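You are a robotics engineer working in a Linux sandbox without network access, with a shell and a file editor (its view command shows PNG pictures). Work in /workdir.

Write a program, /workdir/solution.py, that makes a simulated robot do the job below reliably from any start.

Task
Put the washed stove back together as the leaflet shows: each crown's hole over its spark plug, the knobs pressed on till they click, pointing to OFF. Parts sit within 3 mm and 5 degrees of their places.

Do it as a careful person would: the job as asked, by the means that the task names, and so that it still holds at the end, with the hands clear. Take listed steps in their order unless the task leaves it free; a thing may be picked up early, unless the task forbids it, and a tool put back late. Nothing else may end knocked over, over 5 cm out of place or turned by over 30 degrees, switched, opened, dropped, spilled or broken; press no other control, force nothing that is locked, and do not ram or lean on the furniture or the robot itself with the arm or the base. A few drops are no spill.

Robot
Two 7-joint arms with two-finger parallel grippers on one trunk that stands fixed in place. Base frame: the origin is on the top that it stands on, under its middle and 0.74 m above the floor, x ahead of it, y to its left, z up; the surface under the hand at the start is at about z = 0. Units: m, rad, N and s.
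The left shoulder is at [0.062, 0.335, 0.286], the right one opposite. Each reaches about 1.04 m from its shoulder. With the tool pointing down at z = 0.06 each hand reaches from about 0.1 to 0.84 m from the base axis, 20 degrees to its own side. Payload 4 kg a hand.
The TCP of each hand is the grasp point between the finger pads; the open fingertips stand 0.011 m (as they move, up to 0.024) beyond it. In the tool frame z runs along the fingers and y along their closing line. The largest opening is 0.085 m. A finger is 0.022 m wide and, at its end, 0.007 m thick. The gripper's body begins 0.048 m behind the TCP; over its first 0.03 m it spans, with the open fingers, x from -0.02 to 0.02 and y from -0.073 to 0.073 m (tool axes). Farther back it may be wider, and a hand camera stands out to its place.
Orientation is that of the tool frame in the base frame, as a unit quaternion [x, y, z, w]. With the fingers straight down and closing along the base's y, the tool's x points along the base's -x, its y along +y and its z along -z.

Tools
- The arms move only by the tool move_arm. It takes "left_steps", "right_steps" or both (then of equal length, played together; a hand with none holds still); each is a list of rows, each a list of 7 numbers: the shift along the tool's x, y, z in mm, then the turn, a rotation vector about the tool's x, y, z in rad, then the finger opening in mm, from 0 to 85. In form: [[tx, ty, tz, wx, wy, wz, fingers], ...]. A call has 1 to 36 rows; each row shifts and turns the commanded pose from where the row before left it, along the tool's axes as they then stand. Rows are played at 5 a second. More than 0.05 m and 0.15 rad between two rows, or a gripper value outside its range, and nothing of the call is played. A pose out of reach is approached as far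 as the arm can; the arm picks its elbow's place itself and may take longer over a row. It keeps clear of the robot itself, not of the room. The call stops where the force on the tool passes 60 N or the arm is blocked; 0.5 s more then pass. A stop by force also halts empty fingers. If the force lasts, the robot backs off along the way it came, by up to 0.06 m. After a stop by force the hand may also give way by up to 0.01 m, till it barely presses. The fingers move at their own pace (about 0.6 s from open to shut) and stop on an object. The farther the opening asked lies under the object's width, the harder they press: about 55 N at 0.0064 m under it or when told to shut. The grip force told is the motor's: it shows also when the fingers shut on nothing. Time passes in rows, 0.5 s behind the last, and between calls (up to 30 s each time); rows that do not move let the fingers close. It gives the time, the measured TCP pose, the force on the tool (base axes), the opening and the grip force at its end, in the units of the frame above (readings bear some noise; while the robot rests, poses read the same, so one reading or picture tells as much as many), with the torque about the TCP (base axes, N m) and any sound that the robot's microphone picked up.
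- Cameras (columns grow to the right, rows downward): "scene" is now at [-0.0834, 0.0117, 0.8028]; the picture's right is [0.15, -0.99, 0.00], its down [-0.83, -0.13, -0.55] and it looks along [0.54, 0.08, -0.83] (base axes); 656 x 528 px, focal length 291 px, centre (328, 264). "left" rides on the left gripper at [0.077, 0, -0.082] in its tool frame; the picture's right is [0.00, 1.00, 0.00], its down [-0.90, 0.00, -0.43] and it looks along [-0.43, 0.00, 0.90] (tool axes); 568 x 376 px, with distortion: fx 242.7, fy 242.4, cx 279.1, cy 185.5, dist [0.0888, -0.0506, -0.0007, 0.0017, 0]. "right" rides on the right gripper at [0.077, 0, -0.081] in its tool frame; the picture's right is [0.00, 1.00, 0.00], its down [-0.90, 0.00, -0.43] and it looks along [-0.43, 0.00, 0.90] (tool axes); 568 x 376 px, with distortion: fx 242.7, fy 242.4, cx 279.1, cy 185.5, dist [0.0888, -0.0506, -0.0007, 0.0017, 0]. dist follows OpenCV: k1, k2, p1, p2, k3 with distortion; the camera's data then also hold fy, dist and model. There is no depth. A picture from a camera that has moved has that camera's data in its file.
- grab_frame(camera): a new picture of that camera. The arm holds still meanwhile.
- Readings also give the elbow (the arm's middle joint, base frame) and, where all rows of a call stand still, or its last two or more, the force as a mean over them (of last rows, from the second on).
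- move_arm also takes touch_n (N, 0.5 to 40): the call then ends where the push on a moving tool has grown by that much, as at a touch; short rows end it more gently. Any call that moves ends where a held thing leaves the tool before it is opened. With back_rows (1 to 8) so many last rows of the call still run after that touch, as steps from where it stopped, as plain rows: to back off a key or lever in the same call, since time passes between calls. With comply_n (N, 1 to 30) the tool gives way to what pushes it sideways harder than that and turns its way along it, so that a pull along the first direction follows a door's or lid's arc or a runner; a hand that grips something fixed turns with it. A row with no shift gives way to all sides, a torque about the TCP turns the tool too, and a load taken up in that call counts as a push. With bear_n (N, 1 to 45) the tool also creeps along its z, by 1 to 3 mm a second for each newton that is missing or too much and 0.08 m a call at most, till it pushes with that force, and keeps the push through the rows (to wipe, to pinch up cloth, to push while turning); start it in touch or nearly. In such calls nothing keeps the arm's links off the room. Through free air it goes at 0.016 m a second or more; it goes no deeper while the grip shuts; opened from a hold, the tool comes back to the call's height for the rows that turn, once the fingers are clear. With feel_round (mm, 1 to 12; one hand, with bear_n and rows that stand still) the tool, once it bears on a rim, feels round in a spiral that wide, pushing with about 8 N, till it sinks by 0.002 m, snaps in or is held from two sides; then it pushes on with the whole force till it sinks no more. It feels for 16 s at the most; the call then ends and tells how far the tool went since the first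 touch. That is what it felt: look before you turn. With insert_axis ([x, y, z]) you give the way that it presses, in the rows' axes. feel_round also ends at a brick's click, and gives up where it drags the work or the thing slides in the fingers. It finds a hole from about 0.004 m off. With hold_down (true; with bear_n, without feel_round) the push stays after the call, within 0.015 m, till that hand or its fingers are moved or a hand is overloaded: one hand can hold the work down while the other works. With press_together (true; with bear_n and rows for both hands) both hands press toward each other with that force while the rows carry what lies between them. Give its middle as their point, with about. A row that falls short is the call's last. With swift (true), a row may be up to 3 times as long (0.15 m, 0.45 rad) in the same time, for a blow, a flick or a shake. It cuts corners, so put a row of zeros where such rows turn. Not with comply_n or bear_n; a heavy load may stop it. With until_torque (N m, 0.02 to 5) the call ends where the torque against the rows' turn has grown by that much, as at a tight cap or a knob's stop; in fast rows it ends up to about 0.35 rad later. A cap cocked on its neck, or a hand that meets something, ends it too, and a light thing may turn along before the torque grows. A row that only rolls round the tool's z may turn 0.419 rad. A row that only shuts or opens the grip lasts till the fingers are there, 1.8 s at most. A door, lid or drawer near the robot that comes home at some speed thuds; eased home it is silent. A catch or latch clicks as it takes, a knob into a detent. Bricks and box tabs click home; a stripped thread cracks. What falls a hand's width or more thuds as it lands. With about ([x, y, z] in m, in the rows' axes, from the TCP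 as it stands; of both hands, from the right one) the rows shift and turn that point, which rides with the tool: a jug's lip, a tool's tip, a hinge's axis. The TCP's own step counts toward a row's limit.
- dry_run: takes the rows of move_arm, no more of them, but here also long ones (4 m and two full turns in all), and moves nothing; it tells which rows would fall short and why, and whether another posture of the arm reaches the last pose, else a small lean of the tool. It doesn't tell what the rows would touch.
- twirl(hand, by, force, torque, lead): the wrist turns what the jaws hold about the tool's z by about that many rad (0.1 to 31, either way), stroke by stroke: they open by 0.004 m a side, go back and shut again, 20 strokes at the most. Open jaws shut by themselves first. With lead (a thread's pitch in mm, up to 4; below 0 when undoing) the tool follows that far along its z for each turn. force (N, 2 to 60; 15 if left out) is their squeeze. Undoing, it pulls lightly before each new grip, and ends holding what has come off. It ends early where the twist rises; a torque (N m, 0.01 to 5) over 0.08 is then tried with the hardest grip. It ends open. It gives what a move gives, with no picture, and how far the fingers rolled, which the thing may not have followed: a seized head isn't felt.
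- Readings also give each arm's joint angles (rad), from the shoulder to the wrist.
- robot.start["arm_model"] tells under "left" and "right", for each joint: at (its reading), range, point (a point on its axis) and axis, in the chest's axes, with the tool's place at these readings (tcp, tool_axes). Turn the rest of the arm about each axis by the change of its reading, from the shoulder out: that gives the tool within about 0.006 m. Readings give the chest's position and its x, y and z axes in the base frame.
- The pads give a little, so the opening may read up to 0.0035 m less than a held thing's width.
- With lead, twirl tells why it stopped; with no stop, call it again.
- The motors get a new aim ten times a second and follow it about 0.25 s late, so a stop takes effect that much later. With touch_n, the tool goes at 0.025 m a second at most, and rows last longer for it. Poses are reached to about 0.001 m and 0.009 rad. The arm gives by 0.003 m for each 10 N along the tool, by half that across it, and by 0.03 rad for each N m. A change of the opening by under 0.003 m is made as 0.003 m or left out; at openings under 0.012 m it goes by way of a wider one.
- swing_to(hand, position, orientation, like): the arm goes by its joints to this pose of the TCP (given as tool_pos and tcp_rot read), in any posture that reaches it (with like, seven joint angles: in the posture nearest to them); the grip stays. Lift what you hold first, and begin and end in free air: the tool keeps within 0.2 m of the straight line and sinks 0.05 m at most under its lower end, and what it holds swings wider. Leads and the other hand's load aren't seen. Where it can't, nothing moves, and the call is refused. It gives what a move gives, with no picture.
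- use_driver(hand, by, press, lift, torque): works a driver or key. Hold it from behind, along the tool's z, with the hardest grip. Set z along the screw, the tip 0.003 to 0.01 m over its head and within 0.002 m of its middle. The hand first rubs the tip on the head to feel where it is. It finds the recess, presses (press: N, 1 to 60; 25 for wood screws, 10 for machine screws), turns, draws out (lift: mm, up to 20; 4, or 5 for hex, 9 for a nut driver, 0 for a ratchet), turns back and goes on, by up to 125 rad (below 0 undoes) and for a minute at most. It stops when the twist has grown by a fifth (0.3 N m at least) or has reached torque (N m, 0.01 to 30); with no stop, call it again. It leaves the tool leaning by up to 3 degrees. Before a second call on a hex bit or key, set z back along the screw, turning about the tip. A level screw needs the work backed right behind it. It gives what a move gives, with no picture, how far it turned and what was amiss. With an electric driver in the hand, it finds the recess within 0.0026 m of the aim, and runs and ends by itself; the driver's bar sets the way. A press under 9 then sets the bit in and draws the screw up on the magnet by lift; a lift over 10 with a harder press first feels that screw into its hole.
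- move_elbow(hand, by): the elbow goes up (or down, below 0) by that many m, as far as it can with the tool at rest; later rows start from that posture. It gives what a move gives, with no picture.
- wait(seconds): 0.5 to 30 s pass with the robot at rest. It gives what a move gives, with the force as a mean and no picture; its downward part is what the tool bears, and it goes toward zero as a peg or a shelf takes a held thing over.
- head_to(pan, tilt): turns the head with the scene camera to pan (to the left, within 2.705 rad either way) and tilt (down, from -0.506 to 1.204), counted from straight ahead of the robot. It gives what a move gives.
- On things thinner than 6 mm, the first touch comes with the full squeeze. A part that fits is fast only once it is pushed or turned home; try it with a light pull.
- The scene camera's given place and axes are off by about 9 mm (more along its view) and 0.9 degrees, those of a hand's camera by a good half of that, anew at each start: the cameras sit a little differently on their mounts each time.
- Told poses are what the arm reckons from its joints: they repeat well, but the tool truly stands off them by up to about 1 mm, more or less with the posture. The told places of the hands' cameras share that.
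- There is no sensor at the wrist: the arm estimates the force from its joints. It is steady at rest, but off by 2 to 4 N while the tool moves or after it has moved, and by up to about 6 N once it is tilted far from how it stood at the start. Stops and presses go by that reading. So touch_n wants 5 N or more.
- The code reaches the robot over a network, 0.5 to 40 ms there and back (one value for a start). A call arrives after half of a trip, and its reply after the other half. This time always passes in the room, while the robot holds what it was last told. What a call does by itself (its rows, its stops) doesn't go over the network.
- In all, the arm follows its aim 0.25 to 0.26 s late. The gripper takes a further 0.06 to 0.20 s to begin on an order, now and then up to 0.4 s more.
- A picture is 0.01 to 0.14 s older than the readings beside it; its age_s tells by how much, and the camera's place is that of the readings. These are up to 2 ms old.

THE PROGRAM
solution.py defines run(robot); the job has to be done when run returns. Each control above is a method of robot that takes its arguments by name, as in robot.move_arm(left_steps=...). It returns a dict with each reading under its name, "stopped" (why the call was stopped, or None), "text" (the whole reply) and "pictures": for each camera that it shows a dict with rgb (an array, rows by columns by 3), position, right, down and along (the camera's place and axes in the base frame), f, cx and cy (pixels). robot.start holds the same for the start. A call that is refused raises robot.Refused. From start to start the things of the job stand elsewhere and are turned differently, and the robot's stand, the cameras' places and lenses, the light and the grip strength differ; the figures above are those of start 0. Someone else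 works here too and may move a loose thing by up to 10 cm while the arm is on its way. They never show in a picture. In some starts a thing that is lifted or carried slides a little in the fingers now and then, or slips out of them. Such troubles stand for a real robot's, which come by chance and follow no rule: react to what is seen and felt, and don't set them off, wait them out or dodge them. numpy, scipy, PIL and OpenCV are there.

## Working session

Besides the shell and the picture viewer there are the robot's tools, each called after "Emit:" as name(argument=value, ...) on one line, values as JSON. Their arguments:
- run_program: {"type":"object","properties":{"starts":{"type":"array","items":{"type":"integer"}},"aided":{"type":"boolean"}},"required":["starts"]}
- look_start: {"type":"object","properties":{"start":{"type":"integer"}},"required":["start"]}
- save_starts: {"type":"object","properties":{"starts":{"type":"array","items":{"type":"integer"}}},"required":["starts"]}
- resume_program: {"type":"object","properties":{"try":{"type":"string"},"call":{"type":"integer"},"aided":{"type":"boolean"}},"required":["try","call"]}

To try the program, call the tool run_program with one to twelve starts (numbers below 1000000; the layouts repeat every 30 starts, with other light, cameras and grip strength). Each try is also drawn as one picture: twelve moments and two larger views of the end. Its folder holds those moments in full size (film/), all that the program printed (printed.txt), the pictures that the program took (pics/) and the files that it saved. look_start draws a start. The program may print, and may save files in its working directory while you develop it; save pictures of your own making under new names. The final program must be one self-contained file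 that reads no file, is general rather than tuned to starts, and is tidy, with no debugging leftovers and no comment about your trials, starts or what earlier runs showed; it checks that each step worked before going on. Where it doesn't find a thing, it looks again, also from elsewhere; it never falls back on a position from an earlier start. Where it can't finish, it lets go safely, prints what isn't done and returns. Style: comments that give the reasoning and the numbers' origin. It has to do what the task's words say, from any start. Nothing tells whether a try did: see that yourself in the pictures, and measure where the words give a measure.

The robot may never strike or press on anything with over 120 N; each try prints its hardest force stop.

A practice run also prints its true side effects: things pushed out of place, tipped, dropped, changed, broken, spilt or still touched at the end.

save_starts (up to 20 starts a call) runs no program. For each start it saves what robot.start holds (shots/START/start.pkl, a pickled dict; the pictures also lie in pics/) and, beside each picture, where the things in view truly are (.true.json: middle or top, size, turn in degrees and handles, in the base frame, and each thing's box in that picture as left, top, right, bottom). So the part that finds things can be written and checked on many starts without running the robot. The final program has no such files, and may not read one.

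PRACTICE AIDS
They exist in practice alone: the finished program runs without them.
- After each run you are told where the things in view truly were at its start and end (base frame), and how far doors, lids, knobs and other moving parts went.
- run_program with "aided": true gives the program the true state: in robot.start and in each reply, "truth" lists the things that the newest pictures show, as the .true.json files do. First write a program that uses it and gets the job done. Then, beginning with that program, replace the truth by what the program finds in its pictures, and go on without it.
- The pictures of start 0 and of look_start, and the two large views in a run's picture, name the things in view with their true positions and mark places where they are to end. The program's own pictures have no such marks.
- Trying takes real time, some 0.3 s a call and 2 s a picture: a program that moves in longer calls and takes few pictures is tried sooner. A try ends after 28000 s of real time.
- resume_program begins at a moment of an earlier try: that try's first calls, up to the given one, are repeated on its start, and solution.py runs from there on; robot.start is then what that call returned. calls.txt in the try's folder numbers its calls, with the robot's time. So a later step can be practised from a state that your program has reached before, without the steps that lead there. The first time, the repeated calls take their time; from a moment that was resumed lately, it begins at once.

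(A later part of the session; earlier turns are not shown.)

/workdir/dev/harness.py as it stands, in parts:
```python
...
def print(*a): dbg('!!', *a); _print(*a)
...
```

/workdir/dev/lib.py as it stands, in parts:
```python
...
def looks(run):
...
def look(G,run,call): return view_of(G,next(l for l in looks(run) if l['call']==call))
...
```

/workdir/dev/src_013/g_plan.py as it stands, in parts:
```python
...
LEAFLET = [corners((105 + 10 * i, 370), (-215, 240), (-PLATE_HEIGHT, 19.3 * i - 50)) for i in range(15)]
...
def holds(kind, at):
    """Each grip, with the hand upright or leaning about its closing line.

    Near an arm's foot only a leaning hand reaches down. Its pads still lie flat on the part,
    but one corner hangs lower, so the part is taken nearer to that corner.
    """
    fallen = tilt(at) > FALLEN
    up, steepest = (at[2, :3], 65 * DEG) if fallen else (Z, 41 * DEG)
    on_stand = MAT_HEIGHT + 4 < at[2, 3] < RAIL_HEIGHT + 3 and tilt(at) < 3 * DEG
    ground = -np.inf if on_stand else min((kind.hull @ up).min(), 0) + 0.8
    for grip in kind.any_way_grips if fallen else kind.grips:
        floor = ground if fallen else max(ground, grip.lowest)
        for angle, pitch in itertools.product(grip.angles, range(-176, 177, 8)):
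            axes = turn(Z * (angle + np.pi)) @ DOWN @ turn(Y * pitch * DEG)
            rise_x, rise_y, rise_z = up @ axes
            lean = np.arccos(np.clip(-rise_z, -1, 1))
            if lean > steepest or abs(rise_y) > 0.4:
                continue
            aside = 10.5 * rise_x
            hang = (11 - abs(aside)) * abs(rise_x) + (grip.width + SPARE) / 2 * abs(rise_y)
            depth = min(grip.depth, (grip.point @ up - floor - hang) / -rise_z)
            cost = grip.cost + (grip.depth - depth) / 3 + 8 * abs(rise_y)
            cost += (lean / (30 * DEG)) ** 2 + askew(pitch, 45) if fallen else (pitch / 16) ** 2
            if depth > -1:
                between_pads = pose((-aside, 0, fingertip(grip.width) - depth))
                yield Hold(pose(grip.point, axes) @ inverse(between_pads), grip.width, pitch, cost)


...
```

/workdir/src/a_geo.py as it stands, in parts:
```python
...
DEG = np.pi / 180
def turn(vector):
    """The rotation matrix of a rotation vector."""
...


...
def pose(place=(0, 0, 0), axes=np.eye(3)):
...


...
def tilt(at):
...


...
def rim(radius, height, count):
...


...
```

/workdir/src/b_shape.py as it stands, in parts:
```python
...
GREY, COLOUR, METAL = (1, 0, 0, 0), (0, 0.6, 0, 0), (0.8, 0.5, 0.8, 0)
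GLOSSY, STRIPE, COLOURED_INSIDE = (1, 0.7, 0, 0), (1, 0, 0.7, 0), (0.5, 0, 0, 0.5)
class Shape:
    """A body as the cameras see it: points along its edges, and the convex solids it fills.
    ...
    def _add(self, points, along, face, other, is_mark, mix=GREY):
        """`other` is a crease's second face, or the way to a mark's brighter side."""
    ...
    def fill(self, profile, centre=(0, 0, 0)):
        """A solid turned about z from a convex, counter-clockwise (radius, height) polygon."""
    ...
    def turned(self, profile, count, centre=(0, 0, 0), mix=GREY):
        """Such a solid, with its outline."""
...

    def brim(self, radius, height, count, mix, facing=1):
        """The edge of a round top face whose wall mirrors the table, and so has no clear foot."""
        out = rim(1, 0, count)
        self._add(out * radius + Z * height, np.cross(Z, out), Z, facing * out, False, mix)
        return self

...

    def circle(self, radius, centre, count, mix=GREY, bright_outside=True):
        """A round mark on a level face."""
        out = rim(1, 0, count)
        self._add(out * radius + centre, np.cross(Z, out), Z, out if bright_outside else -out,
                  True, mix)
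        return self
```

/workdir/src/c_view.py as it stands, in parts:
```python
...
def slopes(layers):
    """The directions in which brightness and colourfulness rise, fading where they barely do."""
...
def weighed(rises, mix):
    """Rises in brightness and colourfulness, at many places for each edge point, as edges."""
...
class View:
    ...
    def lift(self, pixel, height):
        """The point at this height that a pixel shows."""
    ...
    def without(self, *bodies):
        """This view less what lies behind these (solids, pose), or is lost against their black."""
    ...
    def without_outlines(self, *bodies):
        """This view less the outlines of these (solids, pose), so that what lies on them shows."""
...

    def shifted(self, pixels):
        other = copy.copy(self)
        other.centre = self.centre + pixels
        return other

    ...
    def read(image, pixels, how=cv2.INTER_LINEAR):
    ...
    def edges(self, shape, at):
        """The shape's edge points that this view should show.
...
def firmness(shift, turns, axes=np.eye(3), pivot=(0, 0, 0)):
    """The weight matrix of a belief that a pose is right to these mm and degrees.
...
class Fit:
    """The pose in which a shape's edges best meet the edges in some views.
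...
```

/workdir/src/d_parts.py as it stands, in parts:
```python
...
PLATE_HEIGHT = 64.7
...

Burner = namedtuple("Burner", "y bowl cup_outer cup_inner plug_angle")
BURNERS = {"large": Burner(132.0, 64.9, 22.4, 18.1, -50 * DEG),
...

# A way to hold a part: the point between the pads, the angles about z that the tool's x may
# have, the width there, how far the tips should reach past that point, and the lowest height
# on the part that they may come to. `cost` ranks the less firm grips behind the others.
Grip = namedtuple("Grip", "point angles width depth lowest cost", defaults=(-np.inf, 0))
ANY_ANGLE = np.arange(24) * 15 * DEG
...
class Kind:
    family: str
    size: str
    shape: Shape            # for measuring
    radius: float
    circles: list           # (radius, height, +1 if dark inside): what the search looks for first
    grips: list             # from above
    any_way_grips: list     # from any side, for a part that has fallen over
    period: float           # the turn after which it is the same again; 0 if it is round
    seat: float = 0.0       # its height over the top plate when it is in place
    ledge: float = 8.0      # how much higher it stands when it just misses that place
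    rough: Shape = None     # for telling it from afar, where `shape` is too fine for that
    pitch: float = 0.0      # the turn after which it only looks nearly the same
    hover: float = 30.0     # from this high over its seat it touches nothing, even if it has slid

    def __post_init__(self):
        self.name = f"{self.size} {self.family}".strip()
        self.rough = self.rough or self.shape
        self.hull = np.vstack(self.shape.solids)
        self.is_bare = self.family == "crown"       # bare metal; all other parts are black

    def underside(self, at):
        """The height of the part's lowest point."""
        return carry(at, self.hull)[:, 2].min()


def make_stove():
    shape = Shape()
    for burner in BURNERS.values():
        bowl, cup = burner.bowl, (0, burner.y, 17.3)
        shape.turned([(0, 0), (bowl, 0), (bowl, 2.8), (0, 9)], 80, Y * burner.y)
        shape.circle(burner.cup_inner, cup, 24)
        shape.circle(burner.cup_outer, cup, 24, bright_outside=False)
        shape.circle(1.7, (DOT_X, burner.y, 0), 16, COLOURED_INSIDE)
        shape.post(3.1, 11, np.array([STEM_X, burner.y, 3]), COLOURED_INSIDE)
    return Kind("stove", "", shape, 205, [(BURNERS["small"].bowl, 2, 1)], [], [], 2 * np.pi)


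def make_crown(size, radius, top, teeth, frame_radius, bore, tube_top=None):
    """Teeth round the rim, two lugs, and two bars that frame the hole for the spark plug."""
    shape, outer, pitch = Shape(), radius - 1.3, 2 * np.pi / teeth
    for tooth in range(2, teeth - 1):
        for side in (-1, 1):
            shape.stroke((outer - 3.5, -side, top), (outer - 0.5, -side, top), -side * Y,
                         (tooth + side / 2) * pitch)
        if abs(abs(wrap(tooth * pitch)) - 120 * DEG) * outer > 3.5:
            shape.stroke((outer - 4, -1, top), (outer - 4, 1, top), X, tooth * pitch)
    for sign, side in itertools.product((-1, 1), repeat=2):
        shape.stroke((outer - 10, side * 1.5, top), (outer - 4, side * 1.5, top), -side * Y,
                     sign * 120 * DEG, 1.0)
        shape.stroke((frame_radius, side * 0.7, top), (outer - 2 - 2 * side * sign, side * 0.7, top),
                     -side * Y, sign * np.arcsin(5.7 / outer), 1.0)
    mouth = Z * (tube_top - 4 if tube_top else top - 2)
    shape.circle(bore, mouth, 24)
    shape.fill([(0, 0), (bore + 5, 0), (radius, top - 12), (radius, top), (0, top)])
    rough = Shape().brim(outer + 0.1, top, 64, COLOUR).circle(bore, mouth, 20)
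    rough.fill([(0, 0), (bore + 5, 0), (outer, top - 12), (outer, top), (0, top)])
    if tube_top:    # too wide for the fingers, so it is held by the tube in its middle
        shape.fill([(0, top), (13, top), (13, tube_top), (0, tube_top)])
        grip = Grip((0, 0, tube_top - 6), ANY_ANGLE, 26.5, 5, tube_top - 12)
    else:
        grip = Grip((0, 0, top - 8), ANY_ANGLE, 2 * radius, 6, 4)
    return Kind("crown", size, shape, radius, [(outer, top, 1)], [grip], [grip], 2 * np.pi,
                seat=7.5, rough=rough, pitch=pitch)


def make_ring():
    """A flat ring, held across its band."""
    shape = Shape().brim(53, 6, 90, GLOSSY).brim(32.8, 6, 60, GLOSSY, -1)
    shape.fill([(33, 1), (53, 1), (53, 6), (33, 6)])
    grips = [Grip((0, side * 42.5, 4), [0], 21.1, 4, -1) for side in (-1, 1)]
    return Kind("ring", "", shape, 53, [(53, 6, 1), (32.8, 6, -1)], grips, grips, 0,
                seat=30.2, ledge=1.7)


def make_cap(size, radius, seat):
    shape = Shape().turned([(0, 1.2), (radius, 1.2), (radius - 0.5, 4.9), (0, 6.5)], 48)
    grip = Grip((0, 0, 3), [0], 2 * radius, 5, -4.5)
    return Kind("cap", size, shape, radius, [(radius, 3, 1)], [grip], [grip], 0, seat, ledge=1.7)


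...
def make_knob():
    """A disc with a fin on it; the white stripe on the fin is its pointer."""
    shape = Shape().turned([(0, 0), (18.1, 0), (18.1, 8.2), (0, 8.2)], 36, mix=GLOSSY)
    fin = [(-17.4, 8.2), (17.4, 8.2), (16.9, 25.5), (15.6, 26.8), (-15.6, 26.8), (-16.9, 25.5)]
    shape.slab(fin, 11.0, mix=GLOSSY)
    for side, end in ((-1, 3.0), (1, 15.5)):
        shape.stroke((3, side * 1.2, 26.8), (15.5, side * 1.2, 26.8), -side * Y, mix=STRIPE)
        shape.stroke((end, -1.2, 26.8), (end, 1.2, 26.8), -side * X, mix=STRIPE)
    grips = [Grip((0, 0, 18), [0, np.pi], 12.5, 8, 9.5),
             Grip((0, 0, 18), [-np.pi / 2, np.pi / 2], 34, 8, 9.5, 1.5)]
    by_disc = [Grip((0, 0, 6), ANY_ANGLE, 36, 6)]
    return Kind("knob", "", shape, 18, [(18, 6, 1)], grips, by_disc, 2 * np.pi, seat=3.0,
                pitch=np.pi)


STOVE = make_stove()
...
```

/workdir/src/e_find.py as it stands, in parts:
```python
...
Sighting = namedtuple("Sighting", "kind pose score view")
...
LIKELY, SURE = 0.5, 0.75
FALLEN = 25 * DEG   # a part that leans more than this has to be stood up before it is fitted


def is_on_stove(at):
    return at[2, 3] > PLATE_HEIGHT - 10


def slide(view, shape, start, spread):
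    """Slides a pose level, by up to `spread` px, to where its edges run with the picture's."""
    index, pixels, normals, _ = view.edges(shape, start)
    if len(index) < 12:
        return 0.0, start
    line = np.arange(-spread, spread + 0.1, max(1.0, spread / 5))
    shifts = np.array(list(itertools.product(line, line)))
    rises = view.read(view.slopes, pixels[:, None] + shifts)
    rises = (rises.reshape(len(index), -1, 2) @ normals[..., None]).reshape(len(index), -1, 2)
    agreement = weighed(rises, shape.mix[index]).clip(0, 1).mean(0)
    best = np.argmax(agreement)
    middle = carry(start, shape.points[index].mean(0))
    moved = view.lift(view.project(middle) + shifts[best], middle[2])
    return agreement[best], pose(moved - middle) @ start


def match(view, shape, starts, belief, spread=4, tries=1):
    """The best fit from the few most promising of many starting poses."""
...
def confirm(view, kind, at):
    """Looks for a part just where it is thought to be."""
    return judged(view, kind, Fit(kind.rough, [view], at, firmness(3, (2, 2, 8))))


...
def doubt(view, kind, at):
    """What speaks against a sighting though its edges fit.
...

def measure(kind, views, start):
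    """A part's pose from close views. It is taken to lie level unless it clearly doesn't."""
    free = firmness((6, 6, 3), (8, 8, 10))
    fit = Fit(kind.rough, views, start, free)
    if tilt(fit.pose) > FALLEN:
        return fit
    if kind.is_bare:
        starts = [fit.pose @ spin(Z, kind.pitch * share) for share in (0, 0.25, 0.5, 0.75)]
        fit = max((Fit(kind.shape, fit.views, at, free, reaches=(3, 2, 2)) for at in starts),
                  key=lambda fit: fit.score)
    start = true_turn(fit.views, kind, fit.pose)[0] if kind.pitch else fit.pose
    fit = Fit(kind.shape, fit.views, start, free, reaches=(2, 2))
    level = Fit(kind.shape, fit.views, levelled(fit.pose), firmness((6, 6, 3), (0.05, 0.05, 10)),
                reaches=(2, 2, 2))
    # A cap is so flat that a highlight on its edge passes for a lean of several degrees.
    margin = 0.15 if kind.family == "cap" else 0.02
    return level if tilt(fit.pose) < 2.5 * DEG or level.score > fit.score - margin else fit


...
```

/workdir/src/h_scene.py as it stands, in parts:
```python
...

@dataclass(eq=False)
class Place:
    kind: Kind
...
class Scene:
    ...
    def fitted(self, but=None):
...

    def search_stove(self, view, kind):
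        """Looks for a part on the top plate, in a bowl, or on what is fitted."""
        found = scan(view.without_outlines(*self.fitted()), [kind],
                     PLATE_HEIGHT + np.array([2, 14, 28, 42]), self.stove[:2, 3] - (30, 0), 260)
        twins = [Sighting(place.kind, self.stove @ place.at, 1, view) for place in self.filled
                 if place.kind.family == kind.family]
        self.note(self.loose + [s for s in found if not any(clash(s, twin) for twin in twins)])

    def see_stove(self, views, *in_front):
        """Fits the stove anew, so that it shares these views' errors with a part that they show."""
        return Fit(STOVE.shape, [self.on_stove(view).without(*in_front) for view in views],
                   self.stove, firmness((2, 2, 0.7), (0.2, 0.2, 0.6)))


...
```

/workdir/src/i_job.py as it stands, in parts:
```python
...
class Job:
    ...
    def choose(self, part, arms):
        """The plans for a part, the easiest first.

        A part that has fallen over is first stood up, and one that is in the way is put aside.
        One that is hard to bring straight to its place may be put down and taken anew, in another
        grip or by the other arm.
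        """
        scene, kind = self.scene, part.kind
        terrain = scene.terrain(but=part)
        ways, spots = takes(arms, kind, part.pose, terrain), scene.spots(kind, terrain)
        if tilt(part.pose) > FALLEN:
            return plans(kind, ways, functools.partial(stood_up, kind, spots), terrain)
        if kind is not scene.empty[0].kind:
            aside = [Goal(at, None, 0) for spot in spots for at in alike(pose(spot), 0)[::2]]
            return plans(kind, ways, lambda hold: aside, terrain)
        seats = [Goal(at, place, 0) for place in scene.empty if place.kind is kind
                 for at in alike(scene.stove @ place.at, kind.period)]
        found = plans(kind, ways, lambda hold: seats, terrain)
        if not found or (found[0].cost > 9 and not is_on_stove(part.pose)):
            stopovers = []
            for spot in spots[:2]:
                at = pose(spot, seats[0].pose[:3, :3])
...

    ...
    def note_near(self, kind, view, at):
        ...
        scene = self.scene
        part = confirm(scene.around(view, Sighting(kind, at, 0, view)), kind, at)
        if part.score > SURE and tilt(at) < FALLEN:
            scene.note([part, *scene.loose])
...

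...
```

```bash
cd /workdir; cat > dev/ed.py <<'E'
def _rw(f,fn):
    s=open('/workdir/src/'+f).read(); open('/workdir/src/'+f,'w').write(fn(s) or s)
def sub(f,a,b,n=1):
    s=open('/workdir/src/'+f).read()
    if (s.count(a)!=n if n else not s.count(a)): print('SUB FAILED',f,s.count(a),repr(a[:70])); return
    open('/workdir/src/'+f,'w').write(s.replace(a,b))
def between(f,a,b,new):
    s=open('/workdir/src/'+f).read(); i=s.find(a); j=s.find(b,i) if b else len(s)
    if i<0 or j<0: print('BETWEEN FAILED',f,repr(a[:50]),i,j); open('/tmp/failed_block.txt','w').write(new); return
    open('/workdir/src/'+f,'w').write(s[:i]+new+s[j:])
E
cd dev; python3 - <<'E'
from ed import *
between('b_shape.py','    def circle(',None,'''    def circle(self, radius, centre, count, mix=GREY, bright_outside=True, face=Z):
        """A round mark on a level face."""
        out = rim(1, 0, count)
        self._add(out * radius + centre, np.cross(Z, out), face, out if bright_outside else -out,
                  True, mix)
        return self


''')
sub('b_shape.py','''    def brim(self''','''    def drum(self, radius, bottom, top, count, mix):
        """An upright cylinder with its outline."""
        return self.turned([(0, bottom), (radius, bottom), (radius, top), (0, top)], count, mix=mix)

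    def brim(self''')
f='d_parts.py'
sub(f,'''    rough: Shape = None     # for telling it from afar, where `shape` is too fine for that
''','''    rough: Shape = None     # for telling it from afar, where `shape` is too fine for that
    whole: Shape = None     # for telling it any way up and on any ground
''')
sub(f,'''        self.rough = self.rough or self.shape
''','''        self.rough, self.whole = self.rough or self.shape, self.whole or self.shape
''')
sub(f,'''    def underside(self, at):''','''    def looks(self, at):
        """The shape to tell it by when it has this pose."""
        return self.whole if is_fallen(at) or is_on_stove(at) else self.rough

    def underside(self, at):''')
between(f,'Burner = namedtuple','\n# A way to hold','''Burner = namedtuple("Burner", "y bowl cup_outer cup_inner plug_out plug_angle")
BURNERS = {"large": Burner(132.0, 64.9, 22.4, 18.1, 44.7, -50 * DEG),
           "small": Burner(0.0, 39.8, 14.4, 10.1, 18.7, 40 * DEG),
           "medium": Burner(-121.0, 51.9, 17.4, 13.0, 22.4, -20 * DEG)}
''')
sub(f,'''@dataclass(eq=False)
class Kind:''','''def is_on_stove(at):
    return at[2, 3] > PLATE_HEIGHT - 10


def is_fallen(at):
    """A part that leans this much has to be stood up before it can be fitted."""
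    return tilt(at) > 25 * DEG


@dataclass(eq=False)
class Kind:''')
sub(f,'''        shape.circle(burner.cup_inner, cup, 24)
''','''        plug = Y * burner.y + turn(Z * burner.plug_angle) @ X * burner.plug_out
        shape.fill([(0, 0), (burner.cup_outer, 0), (burner.cup_outer, 17.3)], Y * burner.y)
        shape.fill([(0, 0), (2.5, 0), (2.5, 23.3)], plug)
        shape.circle(burner.cup_inner, cup, 24)
''')
between(f,'''    shape.fill([(0, 0), (bore + 5, 0), (radius, top - 12), (radius, top), (0, top)])''','def make_ring','''    rough = Shape().brim(outer + 0.1, top, 64, COLOUR).circle(bore, mouth, 20)
    rough.fill([(0, 0), (stem, 0), (outer, neck), (outer, top), (0, top)])
    whole = Shape().drum(stem, 0, neck, 24, METAL).circle(bore, mouth, 20)
    whole.turned([(0, neck), (radius, neck), (radius, top - 6), (outer, top), (0, top)], 48, mix=METAL)
    whole.circle(bore, 0 * Z, 20, face=-Z).circle(stem, 0 * Z, 16, METAL, face=-Z)
    if tube_top:    # too wide for the fingers, so it is held by the tube in its middle or its stem
        whole.drum(13, top, tube_top, 16, METAL)
        grip = Grip((0, 0, tube_top - 6), ANY_ANGLE, 26.5, 5, tube_top - 12)
        other_grips = [Grip((0, 0, 4), ANY_ANGLE, 2 * stem, 4)]
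    else:
        grip, other_grips = Grip((0, 0, top - 8), ANY_ANGLE, 2 * radius, 6, 4), []
    shape.solids = whole.solids
    return Kind("crown", size, shape, radius, [(outer, top, 1)], [grip], other_grips, 2 * np.pi,
                seat=7.5, rough=rough, whole=whole, pitch=pitch)


''')
sub(f,'''    shape, outer, pitch = Shape(), radius - 1.3, 2 * np.pi / teeth
''','''    shape, outer, pitch = Shape(), radius - 1.3, 2 * np.pi / teeth
    stem, neck = BURNERS[size].cup_inner - 0.8, 10.5
''')
sub(f,'''    any_way_grips: list     # from any side, for a part that has fallen over''','''    other_grips: list       # further ones for a part that has fallen over''')
sub(f,'grips, grips, 0,','grips, [], 0,')
sub(f,'[grip], [grip], 0, seat','[grip], [], 0, seat')
sub(f,'''    shape = Shape().turned([(0, 0), (18.1, 0), (18.1, 8.2), (0, 8.2)], 36, mix=GLOSSY)
''','''    shape = Shape().drum(18.1, 0, 8.2, 36, GLOSSY)
''')
f='e_find.py'
between(f,'FALLEN = 25','def slide','\n\n')
sub(f,'Fit(kind.rough, [view], at, firmness(3','Fit(kind.looks(at), [view], at, firmness(3')
sub(f,'''    fit = Fit(kind.rough, views, start, free)
    if tilt(fit.pose) > FALLEN:''','''    fit = Fit(kind.looks(start), views, start, free)
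    if is_fallen(fit.pose):''')
sub(f,'def measure(kind','''def all_ways(kind):
    """Axes about 20 degrees apart that cover every way in which a kind can look."""
    period = 0 if kind.is_bare else kind.pitch or kind.period
    for tip in np.arange(10) * 20 * DEG:
        for axis in rim(1, 0, max(1, round(18 * np.sin(tip)))):
            for twist in np.arange(0, period or 1e-3, 22.5 * DEG):
                yield turn(axis * tip) @ turn(Z * twist)


def sweep(view, kind, height):
    """Rough poses for a part whose middle is about this high, whichever way up it lies.

    Its outline in each attitude is shifted over a coarse copy of the whole picture. Moving off
    the picture's middle shows a body from another side, so the pose is turned to match.
    """
    eye, middle = view.pose[:3, 3], view.lift(view.centre, height)
    cell = view.focal[0] * kind.radius / np.linalg.norm(middle - eye) / 9
    ways = rim(1, 0, 16)[:, :2]
    rises = view.slopes.reshape(-1, 2, 2) @ ways.T * (view.hidden.reshape(-1, 1, 1) == 0)
    strength = weighed(rises.transpose(0, 2, 1), kind.whole.mix.mean(0)[None]).clip(0, 1)
    # What runs across a direction counts against it, so that clutter comes to nothing.
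    strength -= np.maximum(np.roll(strength, 4, 1), np.roll(strength, -4, 1))
    maps = [cv2.GaussianBlur(layer.clip(0).reshape(view.grey.shape), (0, 0), cell)
            for layer in strength.T.astype(np.float32)]
    maps = [np.pad(cv2.resize(layer, None, fx=1 / cell, fy=1 / cell), 20) for layer in maps]
    rows, columns = np.array(maps[0].shape) - 40
    clear, hits = view.uncovered(), []
    for axes in all_ways(kind):
        at = pose(middle - axes @ kind.hull.mean(0), axes)
        _, pixels, normals, _ = clear.edges(kind.whole, at)
        cells = ((pixels - view.centre) / cell).round().clip(-20, 20).astype(int) + 20
        taps = set(zip(np.argmax(normals @ ways.T, 1), *cells.T))
        votes = sum(maps[way][y:y + rows, x:x + columns] for way, x, y in taps) / len(taps)
        _, vote, _, peak = cv2.minMaxLoc(votes)
        there = view.lift((np.array(peak) + 0.5) * cell - 0.5, height)
        swing = Rotation.align_vectors(there - eye, middle - eye)[0].as_matrix()
        hits.append((vote, there, pose(there, swing) @ pose(-middle) @ at))
    kept = []
    for _, there, at in sorted(hits, key=lambda hit: -hit[0]):
        if len(kept) < 24 and sum(np.linalg.norm(there - other) < kind.radius for other, _ in kept) < 10:
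            kept.append((there, at))
    return [at for _, at in kept]


def search(kind, views, known=()):
    """The likeliest pose of a part that may lie any way up, from views of several sides."""
    loose, options = firmness(15, 15), []
    for view, height in itertools.product(views, (10, PLATE_HEIGHT + 10, PLATE_HEIGHT + 35)):
        starts = sweep(view, kind, height + kind.hull[:, 2].mean())
        fits = [Fit(kind.whole, [view], slide(view, kind.whole, at, 4)[1], loose) for at in starts]
        options += [fit.pose for fit in sorted(fits, key=lambda fit: -fit.score * min(fit.count, 25))[:6]]
    sightings = []
    for start in [*options, *known]:
        fit = Fit(kind.whole, views, start, loose, reaches=(8, 6, 4, 3, 2, 2))
        score = fit.score * min(1, fit.count / 60) - min(doubt(view, kind, fit.pose) for view in views)
        sightings.append(Sighting(kind, fit.pose, score, views[-1]))
    return sorted(sightings, key=lambda sighting: -sighting.score)


def measure(kind''')
sub('c_view.py','''    def shifted(self, pixels):''','''    def uncovered(self):
        other = copy.copy(self)
        other.hidden = np.zeros_like(self.hidden)
        return other

    def shifted(self, pixels):''')
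between('h_scene.py','    def search_stove','    def see_stove','''    def unexplained(self, view):
        """A view less the leaflet, the loose parts, and the outlines of all that is on the stove."""
        stove = [([solid], self.stove) for solid in STOVE.shape.solids]
        loose = [(s.kind.shape.solids, s.pose) for s in self.loose]
        rest = view.without(([np.vstack(LEAFLET)], self.stove), *loose)
        return rest.without_outlines(*stove, *self.fitted())

''')
sub('g_plan.py','tilt(at) > FALLEN','is_fallen(at)',0); sub('g_plan.py','tilt(at) < FALLEN','not is_fallen(at)'); sub('g_plan.py','kind.any_way_grips if fallen else kind.grips','kind.grips + kind.other_grips * fallen')
sub('i_job.py','tilt(part.pose) > FALLEN','is_fallen(part.pose)'); sub('i_job.py','tilt(at) < FALLEN','not is_fallen(at)')
E
export OMP_NUM_THREADS=1 OPENBLAS_NUM_THREADS=1; timeout 570 python3 f2.py 014_start0,014_start3 > /tmp/a.txt 2>&1 & timeout 570 python3 f2.py 014_start9,014_start12 > /tmp/b.txt 2>&1; wait; cat /tmp/a.txt /tmp/b.txt
```

```text
ok  start0 47 medium crown z0.081 t16 | good 0.83 e1.3/4 | bad 0.62 e357 t149 2s
BAD start0 74 small crown z0.077 t180 | good 0.68 e1.0/2 | bad 0.71 e322 t46 3s
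ok  start0 102 large crown z0.027 t5 | good 0.75 e1.1/2 | bad 0.63 e6 t175 2s
ok  start0 130 ring z0.1 t2 | good 0.96 e1.9/1 | bad 0.82 e75 t57 3s
BAD start0 159 centre cap z0.011 t180 | good 0.84 e1.8/3 | bad 0.85 e1 t3 3s
ok  start0 207 medium trivet z0.043 t5 | good 0.85 e1.2/0 | bad 0.32 e11 t5 6s
ok  start0 408 large trivet z0.075 t50 | good 0.80 e1.4/0 | bad 0.26 e10 t49 10s
ok  start0 474 knob z0.086 t26 | good 0.89 e0.7/1 | bad 0.62 e213 t115 7s
ok  start3 47 medium crown z0.083 t4 | good 0.77 e0.7/1 | bad 0.71 e1 t19 4s
ok  start3 77 small crown z0.08 t37 | good 0.75 e1.7/0 | bad 0.59 e314 t36 2s
ok  start3 104 large crown z0.045 t39 | good 0.71 e1.3/2 | bad 0.49 e14 t136 3s
ok  start3 183 medium trivet z0.098 t3 | good 0.70 e1.1/0 | bad 0.31 e14 t14 10s
ok  start3 215 small trivet z0.037 t0 | good 0.82 e1.8/0 | bad 0.24 e9 t11 7s
ok  start3 245 large trivet z0.037 t0 | good 0.92 e1.3/0 | bad 0.02 e78 t98 7s
BAD start3 285 knob z0.08 t0 | good None | bad 0.66 e4 t120 8s
BAD start3 324 knob z0.022 t0 | good None | bad 0.81 e157 t90 6s
ok  start9 47 medium crown z0.084 t4 | good 0.72 e2.8/6 | bad 0.71 e426 t148 3s
ok  start9 103 small crown z0.079 t173 | good 0.82 e0.3/1 | bad 0.64 e555 t23 3s
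ok  start9 152 large crown z0.031 t17 | good 0.80 e1.2/1 | bad 0.61 e9 t162 2s
ok  start9 180 ring z0.1 t3 | good 0.85 e1.3/0 | bad 0.76 e146 t120 3s
BAD start9 209 centre cap z0.009 t22 | good None | bad 0.78 e2 t161 2s
ok  start9 233 medium trivet z0.041 t4 | good 0.83 e1.7/0 | bad 0.07 e32 t116 6s
ok  start9 316 small trivet z0.109 t5 | good 0.60 e1.6/0 | bad 0.30 e11 t15 10s
ok  start9 346 large trivet z0.041 t176 | good 0.85 e1.8/0 | bad 0.18 e99 t167 9s
BAD start9 425 knob z0.022 t0 | good None | bad 0.59 e3 t103 5s
ok  start9 459 knob z0.017 t101 | good 0.87 e2.5/1 | bad 0.56 e2 t115 7s
ok  start12 47 medium crown z0.084 t4 | good 0.74 e1.7/2 | bad 0.60 e389 t38 3s
ok  start12 103 small crown z0.08 t172 | good 0.75 e1.4/1 | bad 0.65 e2 t6 4s
ok  start12 131 large crown z0.027 t0 | good 0.82 e0.6/1 | bad 0.64 e9 t180 2s
ok  start12 159 ring z0.1 t2 | good 0.93 e0.7/0 | bad 0.88 e147 t121 3s
BAD start12 190 centre cap z0.011 t180 | good 0.63 e2.0/3 | bad 0.63 e1 t3 2s
ok  start12 233 medium trivet z0.034 t5 | good 0.89 e1.3/0 | bad -0.01 e52 t121 6s
ok  start12 248 medium trivet z0.036 t7 | good 0.90 e1.6/0 | bad 0.02 e13 t23 7s
ok  start12 319 small trivet z0.119 t40 | good 0.72 e1.3/0 | bad 0.29 e9 t30 11s
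ok  start12 402 large trivet z0.042 t176 | good 0.92 e2.7/0 | bad 0.31 e86 t6 10s
ok  start12 484 knob z0.021 t123 | good 0.90 e2.0/1 | bad 0.60 e3 t81 11s
BAD start12 516 knob z0.021 t123 | good None | bad 0.45 e636 t151 8s
BAD start12 551 knob z0.021 t123 | good None | bad 0.84 e803 t172 9s
```

```bash
cd /workdir; wc -l src/*; cat dev/build.sh
```

```text
  114 src/a_geo.py
  104 src/b_shape.py
  222 src/c_view.py
  175 src/d_parts.py
  281 src/e_find.py
  193 src/f_arm.py
  153 src/g_plan.py
  140 src/h_scene.py
  473 src/i_job.py
 1855 total
#!/bin/sh
# build.sh [clean | DROP-probability]
cd /workdir; cat src/*.py > solution.py
[ "$1" = clean ] || sed "s/^_DROP = .*/_DROP = ${1:-0.0}/" dev/harness.py >> solution.py
python3 -m py_compile solution.py && wc -l solution.py
```

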